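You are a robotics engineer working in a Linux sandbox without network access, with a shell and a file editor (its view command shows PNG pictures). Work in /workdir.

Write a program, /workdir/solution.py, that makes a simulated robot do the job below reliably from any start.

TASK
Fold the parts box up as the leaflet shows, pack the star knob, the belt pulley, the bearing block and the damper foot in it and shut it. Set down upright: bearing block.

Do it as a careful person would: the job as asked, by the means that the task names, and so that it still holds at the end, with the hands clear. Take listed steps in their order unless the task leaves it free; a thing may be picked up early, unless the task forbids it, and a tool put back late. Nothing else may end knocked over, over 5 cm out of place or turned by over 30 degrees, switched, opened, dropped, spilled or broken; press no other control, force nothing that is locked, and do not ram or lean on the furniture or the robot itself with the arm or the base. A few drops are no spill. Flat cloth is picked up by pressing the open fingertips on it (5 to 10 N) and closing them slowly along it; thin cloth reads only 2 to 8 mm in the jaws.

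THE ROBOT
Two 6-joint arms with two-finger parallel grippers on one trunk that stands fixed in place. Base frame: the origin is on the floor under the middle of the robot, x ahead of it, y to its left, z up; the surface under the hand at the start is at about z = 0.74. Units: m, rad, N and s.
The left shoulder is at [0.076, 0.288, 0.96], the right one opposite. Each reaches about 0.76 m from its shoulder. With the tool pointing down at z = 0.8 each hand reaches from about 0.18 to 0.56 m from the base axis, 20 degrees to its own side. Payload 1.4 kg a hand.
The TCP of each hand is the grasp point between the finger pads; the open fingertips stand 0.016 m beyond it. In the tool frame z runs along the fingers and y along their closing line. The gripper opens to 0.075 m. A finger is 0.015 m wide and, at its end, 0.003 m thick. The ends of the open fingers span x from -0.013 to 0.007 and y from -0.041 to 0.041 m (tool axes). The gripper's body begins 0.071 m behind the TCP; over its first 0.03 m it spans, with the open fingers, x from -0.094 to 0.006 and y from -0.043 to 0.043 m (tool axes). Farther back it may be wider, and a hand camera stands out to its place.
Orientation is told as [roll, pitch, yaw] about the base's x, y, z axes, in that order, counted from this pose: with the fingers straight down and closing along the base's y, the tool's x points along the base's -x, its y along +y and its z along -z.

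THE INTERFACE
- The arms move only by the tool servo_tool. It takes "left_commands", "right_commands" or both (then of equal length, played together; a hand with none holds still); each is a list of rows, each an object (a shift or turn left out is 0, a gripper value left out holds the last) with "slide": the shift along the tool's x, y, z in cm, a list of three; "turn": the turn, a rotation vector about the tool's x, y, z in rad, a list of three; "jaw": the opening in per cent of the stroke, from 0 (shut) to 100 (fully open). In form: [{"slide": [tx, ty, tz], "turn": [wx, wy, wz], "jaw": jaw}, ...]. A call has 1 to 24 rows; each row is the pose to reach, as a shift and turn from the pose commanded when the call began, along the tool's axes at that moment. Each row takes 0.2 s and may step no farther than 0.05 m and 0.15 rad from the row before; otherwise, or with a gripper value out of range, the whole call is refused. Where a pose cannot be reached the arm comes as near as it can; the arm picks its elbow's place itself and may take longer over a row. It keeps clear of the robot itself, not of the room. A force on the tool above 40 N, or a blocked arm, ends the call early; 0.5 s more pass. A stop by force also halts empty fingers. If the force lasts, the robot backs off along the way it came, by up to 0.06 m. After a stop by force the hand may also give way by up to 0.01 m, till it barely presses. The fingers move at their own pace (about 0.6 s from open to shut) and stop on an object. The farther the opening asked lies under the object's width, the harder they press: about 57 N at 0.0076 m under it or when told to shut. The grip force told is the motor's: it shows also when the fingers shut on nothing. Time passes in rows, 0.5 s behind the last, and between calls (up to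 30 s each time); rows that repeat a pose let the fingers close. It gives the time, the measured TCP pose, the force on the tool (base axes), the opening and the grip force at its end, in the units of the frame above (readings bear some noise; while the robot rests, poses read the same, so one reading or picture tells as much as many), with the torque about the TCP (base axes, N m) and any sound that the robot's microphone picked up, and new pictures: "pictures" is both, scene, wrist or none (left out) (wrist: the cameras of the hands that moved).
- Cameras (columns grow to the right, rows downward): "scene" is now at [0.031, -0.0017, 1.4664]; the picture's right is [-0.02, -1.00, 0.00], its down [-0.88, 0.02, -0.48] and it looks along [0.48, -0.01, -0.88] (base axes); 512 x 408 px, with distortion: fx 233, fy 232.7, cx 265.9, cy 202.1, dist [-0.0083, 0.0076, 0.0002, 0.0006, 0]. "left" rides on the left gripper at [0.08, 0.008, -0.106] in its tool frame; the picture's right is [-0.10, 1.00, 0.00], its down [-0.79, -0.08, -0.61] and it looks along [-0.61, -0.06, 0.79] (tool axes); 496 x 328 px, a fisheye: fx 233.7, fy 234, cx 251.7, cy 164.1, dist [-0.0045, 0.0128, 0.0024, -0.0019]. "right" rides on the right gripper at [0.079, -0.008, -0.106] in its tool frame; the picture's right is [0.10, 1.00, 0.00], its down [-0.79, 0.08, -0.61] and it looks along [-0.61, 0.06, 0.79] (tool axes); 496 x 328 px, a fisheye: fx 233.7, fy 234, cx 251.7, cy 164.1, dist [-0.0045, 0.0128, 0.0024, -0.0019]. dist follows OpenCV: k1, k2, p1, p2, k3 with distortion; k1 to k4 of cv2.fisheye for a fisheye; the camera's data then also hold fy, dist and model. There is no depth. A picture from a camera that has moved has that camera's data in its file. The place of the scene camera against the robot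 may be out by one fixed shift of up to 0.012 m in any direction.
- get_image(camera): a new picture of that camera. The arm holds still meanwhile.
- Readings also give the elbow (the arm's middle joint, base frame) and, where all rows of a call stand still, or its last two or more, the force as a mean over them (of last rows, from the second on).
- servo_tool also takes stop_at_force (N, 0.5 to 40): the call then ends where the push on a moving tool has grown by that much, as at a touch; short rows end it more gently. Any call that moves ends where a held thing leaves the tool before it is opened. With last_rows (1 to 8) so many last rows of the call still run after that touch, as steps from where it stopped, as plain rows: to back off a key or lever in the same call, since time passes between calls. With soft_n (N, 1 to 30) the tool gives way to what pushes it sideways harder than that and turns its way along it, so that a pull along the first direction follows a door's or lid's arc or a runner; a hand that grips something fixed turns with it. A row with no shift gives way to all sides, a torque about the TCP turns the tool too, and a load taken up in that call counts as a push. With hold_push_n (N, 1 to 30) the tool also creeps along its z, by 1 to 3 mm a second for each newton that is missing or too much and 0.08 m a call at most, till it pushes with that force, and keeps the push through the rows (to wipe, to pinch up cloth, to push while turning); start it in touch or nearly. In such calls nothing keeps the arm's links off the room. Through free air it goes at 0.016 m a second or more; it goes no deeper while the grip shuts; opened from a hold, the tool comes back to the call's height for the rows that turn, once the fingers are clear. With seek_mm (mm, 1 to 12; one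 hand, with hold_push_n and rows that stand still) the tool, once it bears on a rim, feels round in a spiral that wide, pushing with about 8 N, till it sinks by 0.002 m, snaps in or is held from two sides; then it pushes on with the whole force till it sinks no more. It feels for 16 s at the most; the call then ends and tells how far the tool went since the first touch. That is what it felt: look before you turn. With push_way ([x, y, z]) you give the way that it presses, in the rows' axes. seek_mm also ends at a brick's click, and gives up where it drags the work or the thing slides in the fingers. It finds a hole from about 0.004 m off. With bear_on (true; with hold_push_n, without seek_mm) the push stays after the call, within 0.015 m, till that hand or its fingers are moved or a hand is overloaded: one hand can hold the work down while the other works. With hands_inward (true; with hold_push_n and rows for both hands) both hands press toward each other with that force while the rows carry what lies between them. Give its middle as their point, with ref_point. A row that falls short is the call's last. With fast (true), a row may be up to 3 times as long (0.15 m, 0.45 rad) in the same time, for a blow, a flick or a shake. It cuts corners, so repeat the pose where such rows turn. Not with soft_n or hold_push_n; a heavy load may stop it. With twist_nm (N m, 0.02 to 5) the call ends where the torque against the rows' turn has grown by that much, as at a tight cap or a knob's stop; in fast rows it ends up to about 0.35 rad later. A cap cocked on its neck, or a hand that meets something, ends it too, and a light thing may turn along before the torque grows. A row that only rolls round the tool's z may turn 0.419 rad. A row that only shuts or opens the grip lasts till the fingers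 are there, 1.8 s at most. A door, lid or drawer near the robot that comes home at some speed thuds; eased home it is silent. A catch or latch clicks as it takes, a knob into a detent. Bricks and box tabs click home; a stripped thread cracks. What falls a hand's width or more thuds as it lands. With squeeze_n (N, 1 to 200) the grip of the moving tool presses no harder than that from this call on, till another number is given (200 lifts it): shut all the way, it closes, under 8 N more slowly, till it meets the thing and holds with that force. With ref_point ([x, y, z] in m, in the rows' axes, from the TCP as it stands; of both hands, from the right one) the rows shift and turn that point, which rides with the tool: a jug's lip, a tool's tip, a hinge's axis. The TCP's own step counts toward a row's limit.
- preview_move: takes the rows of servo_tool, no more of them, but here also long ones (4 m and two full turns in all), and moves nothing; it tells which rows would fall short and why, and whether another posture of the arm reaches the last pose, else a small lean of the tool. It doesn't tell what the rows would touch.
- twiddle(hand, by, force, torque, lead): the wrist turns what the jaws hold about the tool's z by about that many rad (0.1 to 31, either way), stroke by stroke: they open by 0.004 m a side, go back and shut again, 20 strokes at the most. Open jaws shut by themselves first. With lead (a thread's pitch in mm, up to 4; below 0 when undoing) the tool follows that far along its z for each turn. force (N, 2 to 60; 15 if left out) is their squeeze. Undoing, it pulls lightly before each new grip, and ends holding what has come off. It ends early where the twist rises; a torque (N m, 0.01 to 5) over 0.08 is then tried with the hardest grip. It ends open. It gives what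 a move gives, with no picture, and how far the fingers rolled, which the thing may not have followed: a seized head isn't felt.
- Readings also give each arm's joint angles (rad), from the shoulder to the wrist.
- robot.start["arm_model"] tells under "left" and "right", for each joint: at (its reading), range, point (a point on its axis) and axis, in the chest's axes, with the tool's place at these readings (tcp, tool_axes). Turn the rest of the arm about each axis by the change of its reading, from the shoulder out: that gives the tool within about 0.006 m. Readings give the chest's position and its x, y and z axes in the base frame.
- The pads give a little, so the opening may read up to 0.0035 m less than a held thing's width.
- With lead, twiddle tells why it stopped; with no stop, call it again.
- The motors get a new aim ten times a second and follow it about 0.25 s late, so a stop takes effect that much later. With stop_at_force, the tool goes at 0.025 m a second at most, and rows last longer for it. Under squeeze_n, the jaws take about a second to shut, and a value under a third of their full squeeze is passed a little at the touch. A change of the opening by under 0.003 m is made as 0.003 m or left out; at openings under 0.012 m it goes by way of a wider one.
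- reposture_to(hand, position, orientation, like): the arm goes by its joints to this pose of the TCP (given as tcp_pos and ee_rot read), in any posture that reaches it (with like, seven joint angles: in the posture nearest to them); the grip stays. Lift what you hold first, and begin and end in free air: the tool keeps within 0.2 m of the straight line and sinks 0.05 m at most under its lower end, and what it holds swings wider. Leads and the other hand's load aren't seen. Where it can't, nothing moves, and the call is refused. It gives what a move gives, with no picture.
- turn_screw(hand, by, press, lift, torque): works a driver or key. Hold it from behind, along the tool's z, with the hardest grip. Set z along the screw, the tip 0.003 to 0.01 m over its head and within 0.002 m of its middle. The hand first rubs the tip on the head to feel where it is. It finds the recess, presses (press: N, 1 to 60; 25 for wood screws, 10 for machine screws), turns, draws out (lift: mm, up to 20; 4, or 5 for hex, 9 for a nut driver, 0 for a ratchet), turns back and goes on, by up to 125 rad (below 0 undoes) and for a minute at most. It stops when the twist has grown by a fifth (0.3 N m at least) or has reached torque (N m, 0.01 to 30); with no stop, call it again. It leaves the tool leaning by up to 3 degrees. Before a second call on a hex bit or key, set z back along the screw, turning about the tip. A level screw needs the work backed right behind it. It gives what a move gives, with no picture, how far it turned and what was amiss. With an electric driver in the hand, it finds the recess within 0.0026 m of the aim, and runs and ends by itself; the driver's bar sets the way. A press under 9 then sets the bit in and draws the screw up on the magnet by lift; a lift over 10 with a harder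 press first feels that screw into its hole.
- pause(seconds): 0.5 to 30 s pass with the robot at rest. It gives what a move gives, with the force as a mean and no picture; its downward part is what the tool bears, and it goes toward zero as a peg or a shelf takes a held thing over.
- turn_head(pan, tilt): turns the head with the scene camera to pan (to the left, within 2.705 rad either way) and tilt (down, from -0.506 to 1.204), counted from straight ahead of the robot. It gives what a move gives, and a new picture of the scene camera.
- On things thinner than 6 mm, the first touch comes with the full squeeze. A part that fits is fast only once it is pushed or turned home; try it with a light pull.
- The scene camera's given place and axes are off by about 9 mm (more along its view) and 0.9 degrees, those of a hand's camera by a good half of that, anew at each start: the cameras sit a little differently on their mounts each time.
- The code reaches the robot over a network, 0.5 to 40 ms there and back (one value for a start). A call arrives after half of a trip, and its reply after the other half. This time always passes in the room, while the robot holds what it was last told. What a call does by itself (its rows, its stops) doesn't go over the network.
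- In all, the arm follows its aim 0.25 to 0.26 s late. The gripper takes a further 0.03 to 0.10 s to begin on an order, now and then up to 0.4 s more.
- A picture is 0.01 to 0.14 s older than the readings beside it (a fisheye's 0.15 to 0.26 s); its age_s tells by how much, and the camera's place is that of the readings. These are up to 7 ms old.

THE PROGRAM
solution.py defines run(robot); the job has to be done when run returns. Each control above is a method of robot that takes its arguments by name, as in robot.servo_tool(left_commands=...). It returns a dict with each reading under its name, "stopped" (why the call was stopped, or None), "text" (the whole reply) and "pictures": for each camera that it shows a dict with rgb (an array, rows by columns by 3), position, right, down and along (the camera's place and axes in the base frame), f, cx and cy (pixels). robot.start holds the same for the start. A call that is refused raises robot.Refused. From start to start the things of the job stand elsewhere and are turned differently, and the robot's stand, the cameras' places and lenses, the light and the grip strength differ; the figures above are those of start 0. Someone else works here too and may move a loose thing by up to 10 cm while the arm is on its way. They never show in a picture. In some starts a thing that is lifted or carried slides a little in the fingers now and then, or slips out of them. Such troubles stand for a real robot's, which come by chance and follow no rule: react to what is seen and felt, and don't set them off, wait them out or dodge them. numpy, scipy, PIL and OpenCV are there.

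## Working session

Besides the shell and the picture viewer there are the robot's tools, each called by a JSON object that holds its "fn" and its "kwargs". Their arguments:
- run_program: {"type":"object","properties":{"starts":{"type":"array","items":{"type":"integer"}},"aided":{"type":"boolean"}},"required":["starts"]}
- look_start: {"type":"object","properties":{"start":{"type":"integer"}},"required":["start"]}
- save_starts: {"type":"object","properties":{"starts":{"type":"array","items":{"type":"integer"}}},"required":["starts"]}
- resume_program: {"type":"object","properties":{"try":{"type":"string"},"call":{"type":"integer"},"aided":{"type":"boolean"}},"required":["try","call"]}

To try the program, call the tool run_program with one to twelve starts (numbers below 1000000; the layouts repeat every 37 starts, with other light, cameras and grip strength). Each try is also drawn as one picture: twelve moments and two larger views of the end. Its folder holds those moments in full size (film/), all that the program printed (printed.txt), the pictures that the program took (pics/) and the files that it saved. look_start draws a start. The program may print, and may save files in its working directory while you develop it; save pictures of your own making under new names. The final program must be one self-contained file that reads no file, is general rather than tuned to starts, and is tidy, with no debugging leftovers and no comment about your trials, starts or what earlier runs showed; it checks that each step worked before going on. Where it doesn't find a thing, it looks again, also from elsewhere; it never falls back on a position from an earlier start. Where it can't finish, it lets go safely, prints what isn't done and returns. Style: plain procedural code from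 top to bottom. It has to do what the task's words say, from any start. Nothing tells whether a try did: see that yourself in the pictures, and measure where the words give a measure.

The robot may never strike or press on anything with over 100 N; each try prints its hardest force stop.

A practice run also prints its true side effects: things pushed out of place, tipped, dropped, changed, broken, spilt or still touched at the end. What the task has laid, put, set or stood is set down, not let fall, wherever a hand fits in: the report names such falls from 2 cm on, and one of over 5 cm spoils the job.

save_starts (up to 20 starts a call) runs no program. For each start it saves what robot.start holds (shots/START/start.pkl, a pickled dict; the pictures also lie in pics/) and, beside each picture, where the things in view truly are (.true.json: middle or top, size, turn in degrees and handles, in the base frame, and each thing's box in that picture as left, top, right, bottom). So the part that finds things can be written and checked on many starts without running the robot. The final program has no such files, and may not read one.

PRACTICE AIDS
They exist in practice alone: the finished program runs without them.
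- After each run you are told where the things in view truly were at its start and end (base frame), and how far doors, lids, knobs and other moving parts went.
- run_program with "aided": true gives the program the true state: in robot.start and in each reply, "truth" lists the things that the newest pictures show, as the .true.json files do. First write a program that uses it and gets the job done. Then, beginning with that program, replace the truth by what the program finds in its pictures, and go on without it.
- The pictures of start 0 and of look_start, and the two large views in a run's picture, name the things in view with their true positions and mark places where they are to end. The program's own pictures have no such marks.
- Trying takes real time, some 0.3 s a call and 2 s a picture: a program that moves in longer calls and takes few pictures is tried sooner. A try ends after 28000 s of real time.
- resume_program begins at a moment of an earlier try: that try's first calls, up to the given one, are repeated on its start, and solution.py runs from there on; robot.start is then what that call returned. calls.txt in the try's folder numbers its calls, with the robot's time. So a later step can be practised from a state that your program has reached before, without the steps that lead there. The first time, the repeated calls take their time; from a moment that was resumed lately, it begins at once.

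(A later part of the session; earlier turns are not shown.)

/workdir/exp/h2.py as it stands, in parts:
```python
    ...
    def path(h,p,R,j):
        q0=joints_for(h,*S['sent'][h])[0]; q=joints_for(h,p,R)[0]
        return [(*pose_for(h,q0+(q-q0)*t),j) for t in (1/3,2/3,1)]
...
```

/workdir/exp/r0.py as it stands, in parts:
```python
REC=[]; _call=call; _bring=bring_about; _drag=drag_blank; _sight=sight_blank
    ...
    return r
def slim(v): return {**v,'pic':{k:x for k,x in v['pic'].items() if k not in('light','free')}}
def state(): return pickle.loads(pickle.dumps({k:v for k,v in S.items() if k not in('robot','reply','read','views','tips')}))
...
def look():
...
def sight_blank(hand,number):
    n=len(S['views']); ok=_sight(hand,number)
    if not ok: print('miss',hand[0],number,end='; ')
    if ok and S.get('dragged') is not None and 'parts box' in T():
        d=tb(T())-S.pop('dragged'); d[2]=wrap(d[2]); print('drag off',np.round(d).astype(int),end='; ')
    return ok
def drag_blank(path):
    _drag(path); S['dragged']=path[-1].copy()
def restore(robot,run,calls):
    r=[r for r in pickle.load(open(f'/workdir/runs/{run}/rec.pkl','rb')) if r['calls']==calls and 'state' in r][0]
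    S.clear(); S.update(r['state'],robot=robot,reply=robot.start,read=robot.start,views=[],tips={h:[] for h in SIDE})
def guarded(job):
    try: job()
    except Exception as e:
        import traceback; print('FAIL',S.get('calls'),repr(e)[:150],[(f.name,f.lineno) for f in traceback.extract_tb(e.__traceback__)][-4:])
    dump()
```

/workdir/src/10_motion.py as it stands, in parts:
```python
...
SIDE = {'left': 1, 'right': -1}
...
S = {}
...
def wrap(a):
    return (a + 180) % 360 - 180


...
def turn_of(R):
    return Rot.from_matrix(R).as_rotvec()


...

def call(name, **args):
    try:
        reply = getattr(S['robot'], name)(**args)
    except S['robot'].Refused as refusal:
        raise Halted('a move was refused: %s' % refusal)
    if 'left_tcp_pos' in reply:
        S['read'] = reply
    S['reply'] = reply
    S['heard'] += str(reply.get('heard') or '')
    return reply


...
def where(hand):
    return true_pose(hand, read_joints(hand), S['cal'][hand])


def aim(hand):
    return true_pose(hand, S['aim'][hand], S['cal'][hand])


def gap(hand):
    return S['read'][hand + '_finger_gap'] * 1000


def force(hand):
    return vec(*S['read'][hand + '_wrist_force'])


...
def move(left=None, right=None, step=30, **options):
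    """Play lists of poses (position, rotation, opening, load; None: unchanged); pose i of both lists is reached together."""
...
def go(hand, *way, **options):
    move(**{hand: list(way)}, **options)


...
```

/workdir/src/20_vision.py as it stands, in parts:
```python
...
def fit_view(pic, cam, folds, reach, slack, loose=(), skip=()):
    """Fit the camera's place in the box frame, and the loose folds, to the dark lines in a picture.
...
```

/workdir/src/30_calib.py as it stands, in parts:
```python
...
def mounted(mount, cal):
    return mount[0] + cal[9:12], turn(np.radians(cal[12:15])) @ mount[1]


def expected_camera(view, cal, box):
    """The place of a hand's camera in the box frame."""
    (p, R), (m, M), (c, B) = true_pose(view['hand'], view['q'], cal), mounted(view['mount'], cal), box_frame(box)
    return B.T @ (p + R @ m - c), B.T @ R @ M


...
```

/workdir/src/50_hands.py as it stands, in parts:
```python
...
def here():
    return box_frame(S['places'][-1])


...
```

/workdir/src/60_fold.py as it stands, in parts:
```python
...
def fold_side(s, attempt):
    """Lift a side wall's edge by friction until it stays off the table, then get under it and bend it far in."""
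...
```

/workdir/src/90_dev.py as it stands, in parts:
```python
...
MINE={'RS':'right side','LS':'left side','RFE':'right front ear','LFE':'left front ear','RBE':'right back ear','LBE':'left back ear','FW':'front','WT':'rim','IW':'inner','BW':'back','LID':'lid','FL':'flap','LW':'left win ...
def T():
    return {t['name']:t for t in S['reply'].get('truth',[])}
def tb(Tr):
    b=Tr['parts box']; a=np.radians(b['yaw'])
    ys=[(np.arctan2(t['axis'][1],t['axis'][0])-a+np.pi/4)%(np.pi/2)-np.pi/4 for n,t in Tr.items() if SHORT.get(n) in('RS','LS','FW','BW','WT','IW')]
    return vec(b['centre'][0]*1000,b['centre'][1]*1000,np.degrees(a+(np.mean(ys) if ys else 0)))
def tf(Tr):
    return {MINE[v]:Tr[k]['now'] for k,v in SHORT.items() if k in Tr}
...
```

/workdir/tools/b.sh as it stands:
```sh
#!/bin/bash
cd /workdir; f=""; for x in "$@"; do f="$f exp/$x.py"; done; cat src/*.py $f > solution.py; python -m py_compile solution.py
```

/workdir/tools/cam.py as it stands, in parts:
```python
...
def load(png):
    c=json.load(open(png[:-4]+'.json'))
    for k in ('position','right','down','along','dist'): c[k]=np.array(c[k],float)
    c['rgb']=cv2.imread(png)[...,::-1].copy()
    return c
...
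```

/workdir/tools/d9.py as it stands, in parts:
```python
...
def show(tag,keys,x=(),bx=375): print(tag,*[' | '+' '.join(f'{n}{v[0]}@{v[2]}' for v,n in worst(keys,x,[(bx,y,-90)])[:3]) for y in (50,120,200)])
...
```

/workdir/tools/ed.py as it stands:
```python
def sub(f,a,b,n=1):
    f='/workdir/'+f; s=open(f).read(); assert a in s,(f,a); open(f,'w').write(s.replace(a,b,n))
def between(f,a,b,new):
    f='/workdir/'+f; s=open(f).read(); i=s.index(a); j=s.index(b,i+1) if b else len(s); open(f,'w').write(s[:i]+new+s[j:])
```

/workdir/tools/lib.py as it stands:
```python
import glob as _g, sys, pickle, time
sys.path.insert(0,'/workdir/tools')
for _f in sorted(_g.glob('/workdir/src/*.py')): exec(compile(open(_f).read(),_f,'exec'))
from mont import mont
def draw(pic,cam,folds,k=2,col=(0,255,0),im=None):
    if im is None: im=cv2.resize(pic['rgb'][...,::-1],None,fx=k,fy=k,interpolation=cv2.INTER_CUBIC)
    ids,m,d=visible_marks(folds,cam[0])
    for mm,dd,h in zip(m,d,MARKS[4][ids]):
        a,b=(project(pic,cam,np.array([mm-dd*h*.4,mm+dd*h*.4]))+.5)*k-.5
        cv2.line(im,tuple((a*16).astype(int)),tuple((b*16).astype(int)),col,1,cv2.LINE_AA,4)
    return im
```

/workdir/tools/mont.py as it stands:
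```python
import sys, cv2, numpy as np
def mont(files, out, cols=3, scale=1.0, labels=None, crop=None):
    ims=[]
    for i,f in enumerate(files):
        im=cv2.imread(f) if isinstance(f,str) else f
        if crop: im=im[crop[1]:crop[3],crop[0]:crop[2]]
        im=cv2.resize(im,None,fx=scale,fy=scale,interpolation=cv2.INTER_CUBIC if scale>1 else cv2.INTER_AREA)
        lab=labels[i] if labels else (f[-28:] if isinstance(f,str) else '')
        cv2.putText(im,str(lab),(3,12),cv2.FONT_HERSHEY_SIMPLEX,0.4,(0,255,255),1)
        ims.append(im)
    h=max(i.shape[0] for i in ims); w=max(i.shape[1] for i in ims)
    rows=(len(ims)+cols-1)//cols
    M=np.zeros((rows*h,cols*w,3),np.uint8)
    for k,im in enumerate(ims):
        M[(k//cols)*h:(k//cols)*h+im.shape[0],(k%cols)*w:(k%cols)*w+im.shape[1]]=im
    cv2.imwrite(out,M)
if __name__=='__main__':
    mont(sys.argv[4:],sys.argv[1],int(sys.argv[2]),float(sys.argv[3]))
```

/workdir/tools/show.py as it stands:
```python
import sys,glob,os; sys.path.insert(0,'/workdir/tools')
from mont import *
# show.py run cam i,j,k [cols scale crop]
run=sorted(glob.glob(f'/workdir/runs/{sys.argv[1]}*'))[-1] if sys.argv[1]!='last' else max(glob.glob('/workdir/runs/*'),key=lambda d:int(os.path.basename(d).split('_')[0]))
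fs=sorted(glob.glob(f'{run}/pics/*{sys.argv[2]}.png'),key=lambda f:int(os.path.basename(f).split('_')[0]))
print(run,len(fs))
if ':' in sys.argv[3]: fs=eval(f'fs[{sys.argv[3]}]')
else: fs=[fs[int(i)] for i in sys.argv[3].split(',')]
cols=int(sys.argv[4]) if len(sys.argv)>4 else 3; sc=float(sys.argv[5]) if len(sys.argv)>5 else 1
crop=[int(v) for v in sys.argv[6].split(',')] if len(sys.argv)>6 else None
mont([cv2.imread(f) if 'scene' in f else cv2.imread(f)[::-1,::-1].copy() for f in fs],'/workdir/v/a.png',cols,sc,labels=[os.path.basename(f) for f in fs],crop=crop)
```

{"fn": "run_program", "kwargs": {"starts": [2,10,26,12], "aided": true}}

```text
start 2: the program ran to its end; ended at 645 s after 268 calls; force stops 0; side effects: none; picture: runs/075_start2/film.png
truly, at the start (base frame, m): parts box middle [0.272, 0.135, 0.741], turned -120.0 degrees; star knob middle [0.222, -0.07, 0.756], turned -103.0 degrees; parts box inside top [0.274, 0.134, 0.743], turned -120.0 degrees; belt pulley middle [0.206, -0.14, 0.755], turned -103.0 degrees; bearing block middle [0.318, -0.092, 0.758], turned -13.0 degrees; damper foot middle [0.302, -0.162, 0.756], turned -103.0 degrees; parts box left back ear middle [0.407, 0.181, 0.741], turned to 0.0 degrees (shut 90.0, open 0.0); parts box left side middle [0.327, 0.228, 0.741], turned to 0.0 degrees (shut 90.0, open 0.0); parts box back wall middle [0.353, 0.088, 0.741], turned to -0.0 degrees (shut 90.0, open 0.0); order tray middle [0.263, -0.116, 0.747], turned -103.0 degrees; parts box right lid wing middle [0.381, -0.043, 0.741], turned to 0.0 degrees (shut 90.0, open 0.0); parts box left lid wing middle [0.481, 0.127, 0.741], turned to 0.0 degrees (shut 90.0, open 0.0); parts box lid middle [0.428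, 0.043, 0.741], turned to 0.0 degrees (shut 90.0, open 0.0); parts box left front ear middle [0.245, 0.276, 0.741], turned to -0.0 degrees (shut 90.0, open 0.0); parts box front wall middle [0.192, 0.182, 0.741], turned to -0.0 degrees (shut 90.0, open 0.0); parts box right back ear middle [0.297, -0.005, 0.741], turned to 0.0 degrees (shut 90.0, open 0.0)
truly, at the end (base frame, m): parts box middle [0.426, 0.094, 0.742], turned -88.0 degrees; star knob middle [0.222, -0.07, 0.756], turned -103.0 degrees; parts box inside top [0.428, 0.094, 0.743], turned -88.0 degrees; belt pulley middle [0.206, -0.14, 0.755], turned -103.0 degrees; bearing block middle [0.318, -0.092, 0.758], turned -13.0 degrees; damper foot middle [0.302, -0.162, 0.756], turned -103.0 degrees; parts box left side middle [0.423, 0.182, 0.763], turned to 84.1 degrees (shut 90.0, open 0.0); parts box left front ear middle [0.353, 0.153, 0.766], turned to 83.5 degrees (shut 90.0, open 0.0); parts box right front ear middle [0.352, 0.026, 0.768], turned to 73.1 degrees (shut 90.0, open 0.0); parts box right side middle [0.429, 0.003, 0.763], turned to 78.9 degrees (shut 90.0, open 0.0); parts box inner wall middle [0.302, 0.09, 0.776], turned to 32.6 degrees (shut 90.0, open 0.0); parts box front wall middle [0.333, 0.091, 0.746], turned to 13.1 degrees (shut 90.0, open 0.0); parts box left back ear middle [0.516, 0.188, 0.762], turned to -7.8 degrees (shut 90.0, open 0.0); parts box wall top middle [0.31, 0.09, 0.754], turned to 28.9 degrees (shut 90.0, open 0.0); parts box right back ear middle [0.521, 0.002, 0.762], turned to -8.9 degrees (shut 90.0, open 0.0); parts box back wall middle [0.519, 0.096, 0.742], turned to 0.0 degrees (shut 90.0, open 0.0)
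truly, parts that move: parts box left back ear turns from 90 (shut) to 0 (open) degrees: 0 at the start, -20.9 to 0 on the way, -7.8 at the end; parts box left side turns from 90 (shut) to 0 (open) degrees: 0 at the start, 0 to 143.5 on the way, 84.1 at the end; parts box back wall turns from 90 (shut) to 0 (open) degrees: -0 at the start, -0.8 to 10.7 on the way, 0 at the end; parts box right lid wing turns from 90 (shut) to 0 (open) degrees: 0 at the start, 0 to 4 on the way, 1.7 at the end; parts box left lid wing turns from 90 (shut) to 0 (open) degrees: 0 at the start, 0 to 0 on the way, 0 at the end; parts box lid turns from 90 (shut) to 0 (open) degrees: 0 at the start, 0 to 0 on the way, 0 at the end; parts box left front ear turns from 90 (shut) to 0 (open) degrees: -0 at the start, -21 to 142.4 on the way, 83.5 at the end; parts box front wall turns from 90 (shut) to 0 (open) degrees: -0 at the start, -0 to 92.2 on the way, 13.1 at the end
miss r 2; drag off [-83  20 -23]; drag off [-37   3  -7]; drag off [-13   2  -2]; miss l 5; err [ 6.3 -9.2 -1.6] edge 194 taken -36
74:; 92:; 110:; 128:LS6; 146:RS13 LS84 LFE-8 LBE-8; 155:RS84 RFE-9 RBE-9; right front ear: a pose was out of reach
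165:RFE10 d[-4  7 -1]; right front ear: a pose was out of reach
175:RFE18 d[-1  9 -2]; 185:; 194:RFE84; 203:RS80 LFE84; 216:FW22; 230:FW50 WT21 IW28 d[ 8 -4  2]; 244:RFE71 FW24 WT31 IW35 d[10 -3  3]; 254:; 268:FW13; FAIL 268 Trouble('front wall did not come about') [('job', 1528), ('fold_walls', 1460), ('bring_about', 1509), ('bring_about', 1449)]

start 10: the program ran to its end; ended at 660 s after 268 calls; force stops 0; side effects: none; picture: runs/075_start10/film.png
truly, at the start (base frame, m): parts box middle [0.412, 0.248, 0.741], turned 26.0 degrees; star knob middle [0.496, -0.042, 0.756], turned 98.0 degrees; parts box inside top [0.412, 0.249, 0.743], turned 26.0 degrees; belt pulley middle [0.485, 0.029, 0.755], turned 98.0 degrees; bearing block middle [0.399, -0.056, 0.758], turned -172.0 degrees; damper foot middle [0.388, 0.015, 0.756], turned 98.0 degrees; order tray middle [0.441, -0.014, 0.747], turned 98.0 degrees; blue t-shirt middle [0.388, -0.249, 0.777], its own corners (two of the hem, then the upper outer ends) [[0.364, -0.278, 0.745], [0.375, -0.219, 0.745], [0.358, -0.16, 0.745], [0.434, -0.295, 0.745]], the middle of its top edge [0.402, -0.222, 0.804], 19% lying open; shirt basket middle [0.38, -0.24, 0.77], turned -90.0 degrees; parts box left side middle [0.315, 0.2, 0.741], turned to 0.0 degrees (shut 90.0, open 0.0); parts box left front ear middle [0.358, 0.115, 0.741], turned to -0.0 degrees (shut 90.0, open 0.0); parts box left back ear middle [0.275, 0.283, 0.741], turned to 0.0 degrees (shut 90.0, open 0.0); parts box front wall middle [0.454, 0.164, 0.741], turned to -0.0 degrees (shut 90.0, open 0.0); parts box wall top middle [0.465, 0.142, 0.741], turned to -0.0 degrees (shut 90.0, open 0.0); parts box back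 wall middle [0.371, 0.332, 0.741], turned to -0.0 degrees (shut 90.0, open 0.0); parts box inner wall middle [0.476, 0.12, 0.741], turned to 0.0 degrees (shut 90.0, open 0.0)
truly, at the end (base frame, m): parts box middle [0.373, 0.187, 0.741], turned -74.0 degrees; star knob middle [0.503, -0.049, 0.756], turned 102.0 degrees; parts box inside top [0.375, 0.188, 0.743], turned -74.0 degrees; belt pulley middle [0.488, 0.022, 0.755], turned 102.0 degrees; bearing block middle [0.407, -0.069, 0.758], turned -168.0 degrees; damper foot middle [0.393, 0.002, 0.756], turned 102.0 degrees; parts box right side middle [0.397, 0.104, 0.763], turned to 89.0 degrees (shut 90.0, open 0.0); parts box wall top middle [0.307, 0.168, 0.785], turned to 80.5 degrees (shut 90.0, open 0.0); parts box left side middle [0.349, 0.27, 0.763], turned to 91.4 degrees (shut 90.0, open 0.0); parts box inner wall middle [0.311, 0.169, 0.764], turned to 98.4 degrees (shut 90.0, open 0.0); parts box front wall middle [0.304, 0.167, 0.763], turned to 89.4 degrees (shut 90.0, open 0.0); parts box left back ear middle [0.423, 0.266, 0.762], turned to 87.3 degrees (shut 90.0, open 0.0); parts box right back ear middle [0.458, 0.147, 0.763], turned to 84.3 degrees (shut 90.0, open 0.0); parts box left lid wing middle [0.475, 0.31, 0.834], turned to 61.2 degrees (shut 90.0, open 0.0); parts box right lid wing middle [0.525, 0.137, 0.834], turned to 61.4 degrees (shut 90.0, open 0.0); parts box back wall middle [0.458, 0.212, 0.755], turned to 38.3 degrees (shut 90.0, open 0.0)
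truly, parts that move: parts box left side turns from 90 (shut) to 0 (open) degrees: 0 at the start, 0 to 146.8 on the way, 91.4 at the end; parts box left front ear turns from 90 (shut) to 0 (open) degrees: -0 at the start, -28.9 to 146 on the way, 89.6 at the end; parts box left back ear turns from 90 (shut) to 0 (open) degrees: 0 at the start, -28.9 to 148.4 on the way, 87.3 at the end; parts box front wall turns from 90 (shut) to 0 (open) degrees: -0 at the start, -0 to 90.7 on the way, 89.4 at the end; parts box wall top turns from 90 (shut) to 0 (open) degrees: -0 at the start, -0 to 98.4 on the way, 80.5 at the end; parts box back wall turns from 90 (shut) to 0 (open) degrees: -0 at the start, -0.8 to 80 on the way, 38.3 at the end; parts box inner wall turns from 90 (shut) to 0 (open) degrees: 0 at the start, 0 to 109.4 on the way, 98.4 at the end; parts box lid flap turns from 90 (shut) to 0 (open) degrees: 0 at the start, -1.5 to 95.4 on the way, 54.6 at the end
drag off [-13  19 105]; drag off [-38  18  92]; drag off [-98 -19  49]; miss l 0; miss l 1; miss l 2; miss l 3; drag off [-46 -39  27]; drag off [-12   2   5]; drag off [-7  2  1]; miss r 7; err [ 3.1 -1.1 -0.2] edge 197 taken 60
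116:; 134:RS13 LS86 LFE-13 LBE-13; 143:RS85 RFE-11 RBE-11; 152:RFE85; 161:LFE86; 174:FW23; 188:RFE90 FW90 WT76 IW103; 194:RS89 WT80 IW98; 209:LBE87; 224:LS90 LFE90 RBE82; 268:LW61 d[ 4  6 -1];

start 26: the program ran to its end; ended at 562 s after 241 calls; force stops 2, the hardest at 44 N; side effects: order box lid is still touched; picture: runs/075_start26/film.png
truly, at the start (base frame, m): parts box middle [0.417, 0.265, 0.741], turned -94.0 degrees; star knob middle [0.544, 0.052, 0.756], turned 179.0 degrees; parts box inside top [0.419, 0.265, 0.743], turned -94.0 degrees; belt pulley middle [0.472, 0.053, 0.755], turned 179.0 degrees; bearing block middle [0.542, -0.046, 0.758], turned -91.0 degrees; damper foot middle [0.47, -0.045, 0.756], turned 179.0 degrees; parts box front wall middle [0.324, 0.272, 0.741], turned to -0.0 degrees (shut 90.0, open 0.0); parts box wall top middle [0.3, 0.273, 0.741], turned to -0.0 degrees (shut 90.0, open 0.0); parts box inner wall middle [0.275, 0.275, 0.741], turned to -0.0 degrees (shut 90.0, open 0.0); parts box right front ear middle [0.315, 0.164, 0.741], turned to -0.0 degrees (shut 90.0, open 0.0); parts box right side middle [0.41, 0.157, 0.741], turned to 0.0 degrees (shut 90.0, open 0.0); parts box left front ear middle [0.33, 0.379, 0.741], turned to -0.0 degrees (shut 90.0, open 0.0); blue t-shirt middle [0.488, -0.249, 0.777], its own corners (two of the hem, then the upper outer ends) [[0.464, -0.278, 0.745], [0.475, -0.219, 0.745], [0.458, -0.16, 0.745], [0.534, -0.295, 0.745]], the middle of its top edge [0.502, -0.222, 0.804], 19% lying open; parts box left side middle [0.425, 0.373, 0.741], turned to 0.0 degrees (shut 90.0, open 0.0); shirt basket middle [0.48, -0.24, 0.77], turned -90.0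 degrees; parts box back wall middle [0.511, 0.258, 0.741], turned to -0.0 degrees (shut 90.0, open 0.0)
truly, at the end (base frame, m): parts box middle [0.382, 0.191, 0.741], turned -3.0 degrees; star knob middle [0.544, 0.051, 0.756], turned 179.0 degrees; parts box inside top [0.382, 0.193, 0.743], turned -3.0 degrees; belt pulley middle [0.472, 0.052, 0.755], turned 179.0 degrees; bearing block middle [0.543, -0.047, 0.758], turned -91.0 degrees; damper foot middle [0.471, -0.046, 0.756], turned 179.0 degrees; parts box left lid wing middle [0.297, 0.286, 0.848], turned to 59.8 degrees (shut 90.0, open 0.0); parts box lid flap middle [0.388, 0.305, 0.926], turned to -0.4 degrees (shut 90.0, open 0.0); parts box lid middle [0.387, 0.295, 0.843], turned to 26.6 degrees (shut 90.0, open 0.0); parts box wall top middle [0.379, 0.123, 0.785], turned to 80.4 degrees (shut 90.0, open 0.0); parts box inner wall middle [0.379, 0.126, 0.764], turned to 98.5 degrees (shut 90.0, open 0.0); parts box front wall middle [0.379, 0.119, 0.763], turned to 89.4 degrees (shut 90.0, open 0.0); parts box left back ear middle [0.324, 0.263, 0.762], turned to 88.3 degrees (shut 90.0, open 0.0); parts box back wall middle [0.386, 0.275, 0.76], turned to 56.3 degrees (shut 90.0, open 0.0); parts box left side middle [0.297, 0.195, 0.763], turned to 91.8 degrees (shut 90.0, open 0.0); parts box right lid wing middle [0.477, 0.277, 0.848], turned to 57.1 degrees (shut 90.0, open 0.0)
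truly, parts that move: parts box front wall turns from 90 (shut) to 0 (open) degrees: -0 at the start, -0 to 95.1 on the way, 89.4 at the end; parts box wall top turns from 90 (shut) to 0 (open) degrees: -0 at the start, -0 to 97 on the way, 80.4 at the end; parts box inner wall turns from 90 (shut) to 0 (open) degrees: -0 at the start, -0 to 110.1 on the way, 98.5 at the end; parts box right front ear turns from 90 (shut) to 0 (open) degrees: -0 at the start, -25 to 139.8 on the way, 89.5 at the end; parts box right side turns from 90 (shut) to 0 (open) degrees: 0 at the start, 0 to 145 on the way, 88.6 at the end; parts box left front ear turns from 90 (shut) to 0 (open) degrees: -0 at the start, -23.7 to 138.2 on the way, 89.6 at the end; parts box left side turns from 90 (shut) to 0 (open) degrees: 0 at the start, 0 to 144.6 on the way, 91.8 at the end; parts box back wall turns from 90 (shut) to 0 (open) degrees: -0 at the start, -0.8 to 81 on the way, 56.3 at the end
drag off [1 1 1]; miss r 7; err [ 1.3 -2.8 -0.3] edge 255 taken 93
59:; 77:RS13 LS84 LFE-9 LBE-9; right side: stopped in row 6 (right hand): the force on the tool passed its limit at 40 N (the readings are from after the stop); the commanded pose is now the measured one
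86:; 95:RS85 LS74 RFE-10 RBE-10; 104:RFE82; 113:RS71 LS78 LFE81 d[ 1  7 -1]; 126:LS85 FW22; front wall: stopped in row 5 (right hand): the force on the tool passed its limit at 44 N (the readings are from after the stop); the commanded pose is now the measured one
137:RS81 LS81 FW53 WT30 IW10 d[ 50 -14   8]; 147:LS85; 161:RS88 RFE90 LFE90 FW90 WT74 IW105; 167:LS89 WT80 IW98; 182:LBE87; 197:RBE81; 241:BW56 LID27 LW60 d[ 11 -25  70];

start 12: the program ran to its end; ended at 451 s after 184 calls; force stops 0; side effects: none; picture: runs/075_start12/film.png
truly, at the start (base frame, m): parts box middle [0.401, 0.052, 0.741], turned -96.0 degrees; star knob middle [0.515, -0.158, 0.756], turned -102.0 degrees; parts box inside top [0.403, 0.051, 0.743], turned -96.0 degrees; belt pulley middle [0.5, -0.228, 0.755], turned -102.0 degrees; bearing block middle [0.611, -0.178, 0.758], turned -12.0 degrees; damper foot middle [0.596, -0.249, 0.756], turned -102.0 degrees; parts box front wall middle [0.309, 0.062, 0.741], turned to -0.0 degrees (shut 90.0, open 0.0); parts box wall top middle [0.284, 0.065, 0.741], turned to -0.0 degrees (shut 90.0, open 0.0); parts box inner wall middle [0.26, 0.068, 0.741], turned to -0.0 degrees (shut 90.0, open 0.0); parts box left front ear middle [0.319, 0.17, 0.741], turned to -0.0 degrees (shut 90.0, open 0.0); parts box left side middle [0.413, 0.159, 0.741], turned to 0.0 degrees (shut 90.0, open 0.0); parts box right front ear middle [0.295, -0.045, 0.741], turned to -0.0 degrees (shut 90.0, open 0.0); parts box right side middle [0.389, -0.056, 0.741], turned to 0.0 degrees (shut 90.0, open 0.0); parts box back wall middle [0.494, 0.041, 0.741], turned to -0.0 degrees (shut 90.0, open 0.0); parts box right back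 ear middle [0.481, -0.066, 0.741], turned to 0.0 degrees (shut 90.0, open 0.0); parts box left back ear middle [0.505, 0.149, 0.741], turned to 0.0 degrees (shut 90.0, open 0.0)
truly, at the end (base frame, m): parts box middle [0.375, 0.077, 0.742], turned -89.0 degrees; star knob middle [0.515, -0.158, 0.756], turned -102.0 degrees; parts box inside top [0.377, 0.077, 0.743], turned -89.0 degrees; belt pulley middle [0.5, -0.228, 0.755], turned -102.0 degrees; bearing block middle [0.611, -0.178, 0.758], turned -12.0 degrees; damper foot middle [0.596, -0.249, 0.756], turned -102.0 degrees; parts box right side middle [0.377, -0.009, 0.763], turned to 89.9 degrees (shut 90.0, open 0.0); parts box wall top middle [0.307, 0.076, 0.785], turned to 90.0 degrees (shut 90.0, open 0.0); parts box left side middle [0.373, 0.164, 0.763], turned to 89.1 degrees (shut 90.0, open 0.0); parts box front wall middle [0.303, 0.076, 0.763], turned to 89.3 degrees (shut 90.0, open 0.0); parts box left back ear middle [0.465, 0.16, 0.763], turned to 14.7 degrees (shut 90.0, open 0.0); parts box right back ear middle [0.47, -0.011, 0.763], turned to -10.0 degrees (shut 90.0, open 0.0); parts box back wall middle [0.468, 0.08, 0.742], turned to -0.0 degrees (shut 90.0, open 0.0); parts box left lid wing middle [0.557, 0.18, 0.742], turned to 0.0 degrees (shut 90.0, open 0.0); parts box right lid wing middle [0.562, -0.016, 0.742], turned to 1.4 degrees (shut 90.0, open 0.0); parts box lid middle [0.556, 0.082, 0.742], turned to 0.0 degrees (shut 90.0, open 0.0)
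truly, parts that move: parts box front wall turns from 90 (shut) to 0 (open) degrees: -0 at the start, -0 to 90.7 on the way, 89.3 at the end; parts box wall top turns from 90 (shut) to 0 (open) degrees: -0 at the start, -0 to 98.5 on the way, 90 at the end; parts box inner wall turns from 90 (shut) to 0 (open) degrees: -0 at the start, -0 to 103.8 on the way, 89 at the end; parts box left front ear turns from 90 (shut) to 0 (open) degrees: -0 at the start, -30.3 to 145.3 on the way, 89.5 at the end; parts box left side turns from 90 (shut) to 0 (open) degrees: 0 at the start, 0 to 147.2 on the way, 89.1 at the end; parts box right front ear turns from 90 (shut) to 0 (open) degrees: -0 at the start, -24.6 to 146.3 on the way, 89.5 at the end; parts box right side turns from 90 (shut) to 0 (open) degrees: 0 at the start, 0 to 144.9 on the way, 89.9 at the end; parts box back wall turns from 90 (shut) to 0 (open) degrees: -0 at the start, -0.8 to 10.6 on the way, -0 at the end
drag off [-1 -2  0]; err [-3.6 -4.5 -1.2] edge 254 taken -123
61:; 79:RS13 LS86 LFE-14 LBE-14; 88:RS84 RFE-10 RBE-10; 97:RFE86; 106:LFE85; 119:FW22; 133:RS88 LFE90 FW90 WT78 IW101; 139:WT90 IW89; 154:LBE15; 169:; 184:; FAIL 184 Trouble('left back ear did not come about') [('job', 1528), ('fold_walls', 1464), ('bring_about', 1509), ('bring_about', 1449)]
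```

```bash
cd /workdir
cat > tools/calchk.py <<'E'
exec(open('/workdir/tools/lib.py').read())
for run in sys.argv[1:]:
  for d in sorted(_g.glob(f'/workdir/runs/{run}*')):
    R=[r for r in pickle.load(open(d+'/rec.pkl','rb')) if 'views' in r]
    print(d[-8:]); st=R[0]['state']
    for h in SIDE: print('  ',h,st['cal'][h])
    for r in R[:2]:
        st=r['state']; box=st['places'][-1]; f=st['folds']
        for v in r['views']:
            cal=st['cal'][v['hand']]; cam=expected_camera(v,cal,box); fit=fit_view(v['pic'],cam,f,8,(8,2))
            m,M=mounted(v['mount'],cal); tcp=lambda c:c[0]-c[1]@M.T@m
            print('  ',r['calls'],v['hand'],fit['count'],'%.2f'%fit['share'],'tcp err',tcp(fit['cam'])-tcp(cam),np.degrees(turn_of(fit['cam'][1]@cam[1].T)))
E
python tools/calchk.py 075; python tools/show.py 075_start2 left 5:17 4 0.65
```

```text
_start10
   left [-0.3 -0.2  0.4 -1.4 -1.5 -2.1  0.7 -0.6  0.8 -2.4 -3.2  2.4 -0.2 -0.3  0.2]
   right [ 0.4 -0.1  0.5 -1.2  1.9  0.6 -0.7  0.6  0.2 -2.8 -2.7 -1.8 -0.2  0.1  0.2]
   116 left 77 0.91 tcp err [0.4 0.4 0.2] [ 0.   0.1 -0. ]
   116 right 75 0.88 tcp err [1.1 0.8 0.5] [ 0.1  0.1 -0.1]
   134 left 66 0.84 tcp err [-0.1  1.7  0.3] [ 0.   0.3 -0.2]
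   134 right 71 0.84 tcp err [-2.2 -0.3 -1. ] [ 0.1 -0.2 -0.6]
_start12
   left [  0.7   0.    0.2  -0.9  -0.3  -0.9  -1.4   0.9   0.9   6.   -2.8 -14.3  -0.2  -0.2   0.1]
   right [-0.8 -0.1  1.2  1.1  0.2  0.4  1.4 -0.9  0.5 -5.2  3.   1.4 -0.1  0.3 -0.4]
   61 left 76 0.84 tcp err [ 0.3 -0.5  0.4] [-0.1  0.2 -0.1]
   61 right 76 0.85 tcp err [ 0.1 -0.5  0.3] [ 0.1  0.  -0.1]
   79 left 68 0.81 tcp err [0.8 0.8 0.8] [-0.2  0.4 -0.4]
   79 right 63 0.83 tcp err [-1.  -0.7 -0.3] [ 0.1 -0.3 -0.7]
5_start2
   left [ 0.8 -0.1  0.1 -3.6 -0.5  5.  -2.3  0.5  1.1 -0.7 -0.7  2.6 -0.4 -0.4  0.2]
   right [-1.8 -0.1  0.9  0.6 -0.2 -0.7  2.3 -0.5  0.2 -2.7 -4.5 -5.6 -0.3 -0.2 -0.1]
   74 left 73 0.83 tcp err [-0.1  0.2 -0.2] [0.  0.1 0. ]
   74 right 73 0.85 tcp err [0.3 0.1 0.9] [ 0.1 -0.1 -0.1]
   92 left 73 0.83 tcp err [ 0.6 -0.7  0.2] [-0.   0.2 -0.1]
   92 right 73 0.85 tcp err [ 0.4 -0.8 -0.3] [ 0.1 -0.  -0.3]
_start26
   left [  0.3  -0.2   0.5  -1.7   0.1   2.4  -0.3  -0.    0.9   6.    1.4 -15.1  -0.2  -0.2  -0.2]
   right [-0.1 -0.3  1.2 -0.5  1.5  2.2  0.3  0.   0.1  3.1  1.9 -4.2  0.2  0.2  0.1]
   59 left 79 0.88 tcp err [ 0.2  0.4 -0.2] [ 0.1  0.1 -0. ]
   59 right 76 0.80 tcp err [ 0.8  0.8 -0.1] [ 0.1  0.2 -0.1]
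   77 left 69 0.83 tcp err [ 0.5 -0.1  0.1] [-0.1  0.2  0.3]
   77 right 80 0.82 tcp err [-2.  -2.2  0.9] [-0.2 -0.1  0.2]
/workdir/runs/075_start26 28
```

View /workdir/v/a.png

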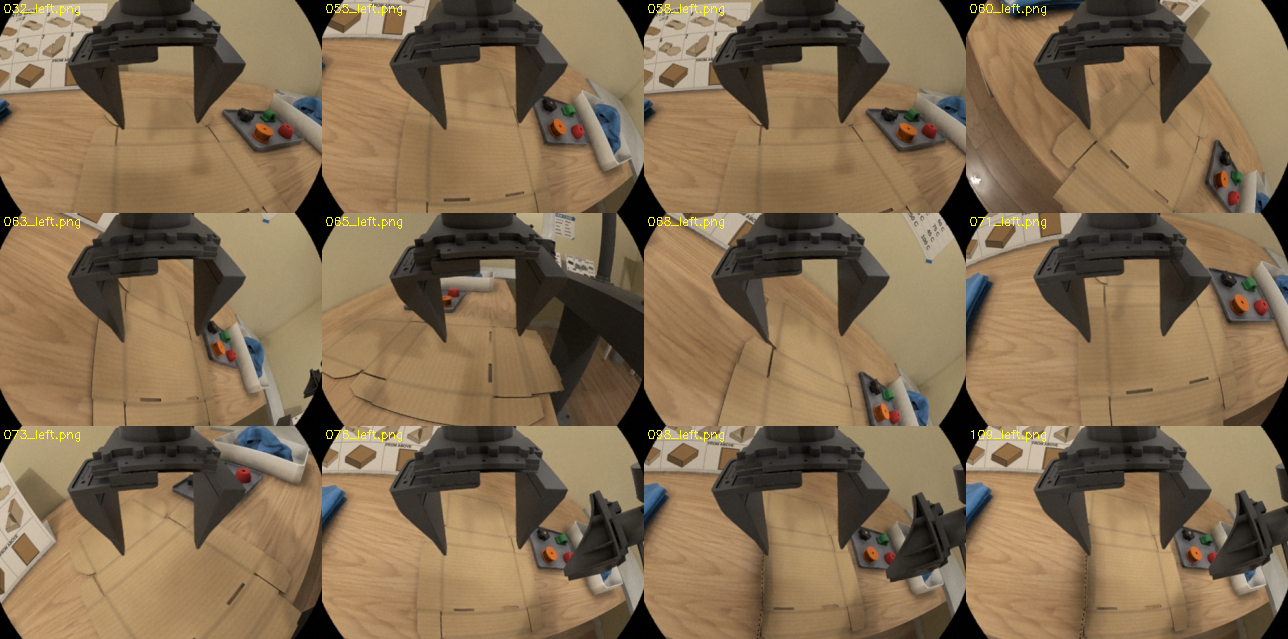

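```bash
cd /workdir; python - <<'E'
exec(open('/workdir/tools/ed.py').read())
between('exp/r0.py','def call(','def slim','''DEV={'pics':False,'split':24}; TR=open('trace.txt','w')
def call(name,**a):
    import sys
    S['calls']=S.get('calls',0)+1
    if DEV['pics'] and name=='servo_tool' and 'pictures' not in a: a['pictures']='wrist'
    r=_call(name,**a)
    if name=='turn_head': REC.append(dict(tag='scene',pic=r['pictures']['scene'],truth=T(),calls=S['calls']))
    f=sys._getframe(1); names=[]
    while f and len(names)<2:
        if f.f_code.co_name not in('move','go','play'): names.append(f.f_code.co_name+(':%d'%(f.f_lineno-f.f_code.co_firstlineno) if f.f_code.co_name not in('travel','jaws','settle','snap') else ''))
        f=f.f_back
    if S['places']:
        c,B=here(); hh=[h for h in SIDE if h+'_commands' in a]; Tr=T(); fo=tf(Tr); inv={v:k for k,v in MINE.items()}; old=S.setdefault('traced',{})
        ch=' '.join(f'{inv[k]}{v:.0f}' for k,v in fo.items() if abs(v-old.get(k,0))>1.5); old.update({k:v for k,v in fo.items() if abs(v-old.get(k,0))>1.5})
        i3=lambda v:','.join('%.0f'%x for x in v).replace('-0,','0,')
        tip=lambda p:p[0]+p[1][:,2]*16
        d=''
        if 'parts box' in Tr and 'err' in S:
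            d=tb(Tr)+S['err']-S['places'][-1]; d[2]=wrap(d[2]); d[:2]=B[:2,:2].T@d[:2]; t=Tr['parts box']['tilt']; d=(f'box d{i3(d)}' if abs(d).max()>1.5 else '')+(f' t{t}' if t else '')
        print(S['calls'],names[0] if ':' in names[0] else names[0]+'<'+names[1],*[f"{h[0].upper()}[{i3(B.T@(tip(aim(h))-c))}] e{i3(B.T@(tip(where(h))-tip(aim(h))))} F{i3(B.T@force(h))} g{gap(h):.0f}" for h in hh],ch,d,r.get('heard') or '',
              'STOP '+r['stopped'][:70] if r.get('stopped') else '','REACH '+r['text'][r['text'].index('out of reach')-30:][:200] if 'out of reach' in r.get('text','') else '',file=TR,flush=True)
    return r
import inspect
exec(open('/workdir/src/10_motion.py').read().split('def move(')[1].split('def go(')[0].join(['def move(','']).replace(', 24):',", DEV['split']):").replace('first + 24',"first + DEV['split']"))
''')
sub('exp/r0.py',"    _drag(path); S['dragged']=path[-1].copy()","    _drag(path); S['dragged']=S['places'][-1].copy()")
sub('exp/r0.py',"print('drag off',np.round(d).astype(int),end='; ')","print('drag',np.round(d).astype(int),end='; ')")
sub('tools/show.py',"f'/workdir/runs/{sys.argv[1]}*'))[-1]","f'/workdir/runs/{sys.argv[1]}*'))[0]")
E
cat > exp/s2.py <<'E'
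def run(robot):
    restore(robot,'075_start2',74); DEV.update(pics=True,split=4)
    guarded(lambda:(fold_side(-1,0),look()))
E
tools/b.sh r0 s2
```

```text
(no output)
```

{"fn": "resume_program", "kwargs": {"try": "075_start2", "call": 74, "aided": true}}

```text
start 2: the program ran to its end; ended at 241 s after 46 calls; force stops 0; side effects: none; picture: runs/076_start2/film.png
truly, at the start (base frame, m): parts box middle [0.272, 0.135, 0.741], turned -120.0 degrees; star knob middle [0.222, -0.07, 0.756], turned -103.0 degrees; parts box inside top [0.274, 0.134, 0.743], turned -120.0 degrees; belt pulley middle [0.206, -0.14, 0.755], turned -103.0 degrees; bearing block middle [0.318, -0.092, 0.758], turned -13.0 degrees; damper foot middle [0.302, -0.162, 0.756], turned -103.0 degrees; parts box left back ear middle [0.407, 0.181, 0.741], turned to 0.0 degrees (shut 90.0, open 0.0); parts box left side middle [0.327, 0.228, 0.741], turned to 0.0 degrees (shut 90.0, open 0.0); parts box back wall middle [0.353, 0.088, 0.741], turned to -0.0 degrees (shut 90.0, open 0.0); order tray middle [0.263, -0.116, 0.747], turned -103.0 degrees; parts box right lid wing middle [0.381, -0.043, 0.741], turned to 0.0 degrees (shut 90.0, open 0.0); parts box left lid wing middle [0.481, 0.127, 0.741], turned to 0.0 degrees (shut 90.0, open 0.0); parts box lid middle [0.428, 0.043, 0.741], turned to 0.0 degrees (shut 90.0, open 0.0); parts box left front ear middle [0.245, 0.276, 0.741], turned to -0.0 degrees (shut 90.0, open 0.0); parts box front wall middle [0.192, 0.182, 0.741], turned to -0.0 degrees (shut 90.0, open 0.0); parts box right back ear middle [0.297, -0.005, 0.741], turned to 0.0 degrees (shut 90.0, open 0.0)
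truly, at the end (base frame, m): parts box middle [0.388, 0.128, 0.742], turned -92.0 degrees; star knob middle [0.222, -0.07, 0.756], turned -103.0 degrees; parts box inside top [0.39, 0.127, 0.743], turned -92.0 degrees; belt pulley middle [0.206, -0.14, 0.755], turned -103.0 degrees; bearing block middle [0.318, -0.092, 0.758], turned -13.0 degrees; damper foot middle [0.302, -0.162, 0.756], turned -103.0 degrees; parts box right side middle [0.385, 0.019, 0.742], turned to 0.0 degrees (shut 90.0, open 0.0); parts box left side middle [0.391, 0.236, 0.742], turned to 0.0 degrees (shut 90.0, open 0.0); parts box right front ear middle [0.29, 0.022, 0.742], turned to 0.0 degrees (shut 90.0, open 0.0); parts box left front ear middle [0.296, 0.238, 0.742], turned to 0.0 degrees (shut 90.0, open 0.0); parts box front wall middle [0.295, 0.13, 0.742], turned to 0.0 degrees (shut 90.0, open 0.0); parts box wall top middle [0.27, 0.131, 0.742], turned to -0.0 degrees (shut 90.0, open 0.0); parts box right back ear middle [0.478, 0.017, 0.742], turned to 0.0 degrees (shut 90.0, open 0.0); parts box left back ear middle [0.484, 0.233, 0.742], turned to 0.0 degrees (shut 90.0, open 0.0); parts box inner wall middle [0.246, 0.131, 0.742], turned to -0.0 degrees (shut 90.0, open 0.0); parts box back wall middle [0.482, 0.125, 0.742], turned to -0.0 degrees (shut 90.0, open 0.0)
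truly, parts that move: parts box left back ear turns from 90 (shut) to 0 (open) degrees: 0 at the start, 0 to 0 on the way, 0 at the end; parts box left side turns from 90 (shut) to 0 (open) degrees: 0 at the start, 0 to 8 on the way, 0 at the end; parts box back wall turns from 90 (shut) to 0 (open) degrees: -0 at the start, -0 to -0 on the way, -0 at the end; parts box right lid wing turns from 90 (shut) to 0 (open) degrees: 0 at the start, 0 to 0 on the way, 0 at the end; parts box left lid wing turns from 90 (shut) to 0 (open) degrees: 0 at the start, 0 to 0 on the way, 0 at the end; parts box lid turns from 90 (shut) to 0 (open) degrees: 0 at the start, 0 to 0 on the way, -0 at the end; parts box left front ear turns from 90 (shut) to 0 (open) degrees: -0 at the start, -0 to -0 on the way, 0 at the end; parts box front wall turns from 90 (shut) to 0 (open) degrees: -0 at the start, -0 to -0 on the way, 0 at the end
120:;
```

```bash
cd /workdir; sed -n 3,24p runs/076_start2/trace.txt | cut -c1-150; ls runs/076_start2/pics | tail -30 | tr '\n' ' '
```

```text
77 fold_side:20 R[45,6,3] e3,-5,-5 F3,1,22 g0     
78 fold_side:23 L[-120,5,3] e-1,-2,-2 F0,2,6 g30     
79 fold_side:23 L[-113,5,3] e3,-2,-1 F-7,-1,5 g31     
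80 fold_side:25 L[-113,5,9] e5,-1,-0 F-14,1,-3 g32 R[45,6,3] e1,-5,-5 F10,0,28 g0 LS8    
81 fold_side:25 L[-110,5,20] e38,-2,4 F0,0,-2 g30 R[45,6,3] e1,-5,-5 F9,0,27 g0 LS0    
82 fold_side:25 L[-109,5,23] e39,-2,3 F-1,0,-1 g30 R[45,6,3] e1,-5,-5 F8,0,26 g0     
83 fold_side:25 L[-109,5,23] e39,-1,3 F-1,-1,-0 g30 R[45,6,3] e1,-5,-5 F8,1,27 g0     
84 fold_side:26 L[-125,5,23] e0,-1,-1 F1,1,-1 g30 R[45,6,3] e3,-5,-5 F3,1,22 g0     
85 fold_side:26 L[-127,4,17] e0,0,0 F2,-3,2 g30 R[45,6,3] e3,-5,-5 F4,0,22 g0     
86 fold_side:26 L[-128,3,16] e0,0,-0 F1,-2,0 g30 R[45,6,3] e3,-5,-5 F3,1,23 g0     
87 fold_side:29 R[45,6,12] e-2,-1,1 F0,0,-3 g0     
88 fold_side:29 R[100,6,12] e1,0,-1 F-1,3,-2 g0     
89 fold_side:29 R[100,6,3] e2,-4,-4 F2,3,16 g0     
90 fold_side:30 L[-114,3,12] e-1,0,-1 F-3,-2,1 g31     
91 fold_side:30 L[-110,3,12] e-4,3,-2 F-8,1,5 g31     
92 fold_side:31 L[-103,3,37] e-1,0,-1 F-1,1,-2 g30     
93 fold_side:31 L[-93,3,80] e0,-1,-1 F-1,0,-1 g30     
94 fold_side:31 L[-72,3,122] e2,0,1 F0,3,-1 g30     
95 fold_side:31 L[-58,3,141] e2,0,0 F1,-1,-1 g30     
96 fold_side:32     
97 fold_side:33 L[-79,3,112] e2,-2,1 F0,0,1 g30     
98 fold_side:33 L[-96,3,68] e2,-1,2 F1,0,1 g30     
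135_left.json 135_left.png 136_left.json 136_left.png 138_left.json 138_left.png 139_left.json 139_left.png 141_left.json 141_left.png 142_left.json 142_left.png 143_left.json 143_left.png 145_right.json 145_right.png 146_right.json 146_right.png 147_left.json 147_left.png 147_right.json 147_right.png 148_left.json 148_left.png 148_right.json 148_right.png 149_left.json 149_left.png 149_right.json 149_right.png 
```

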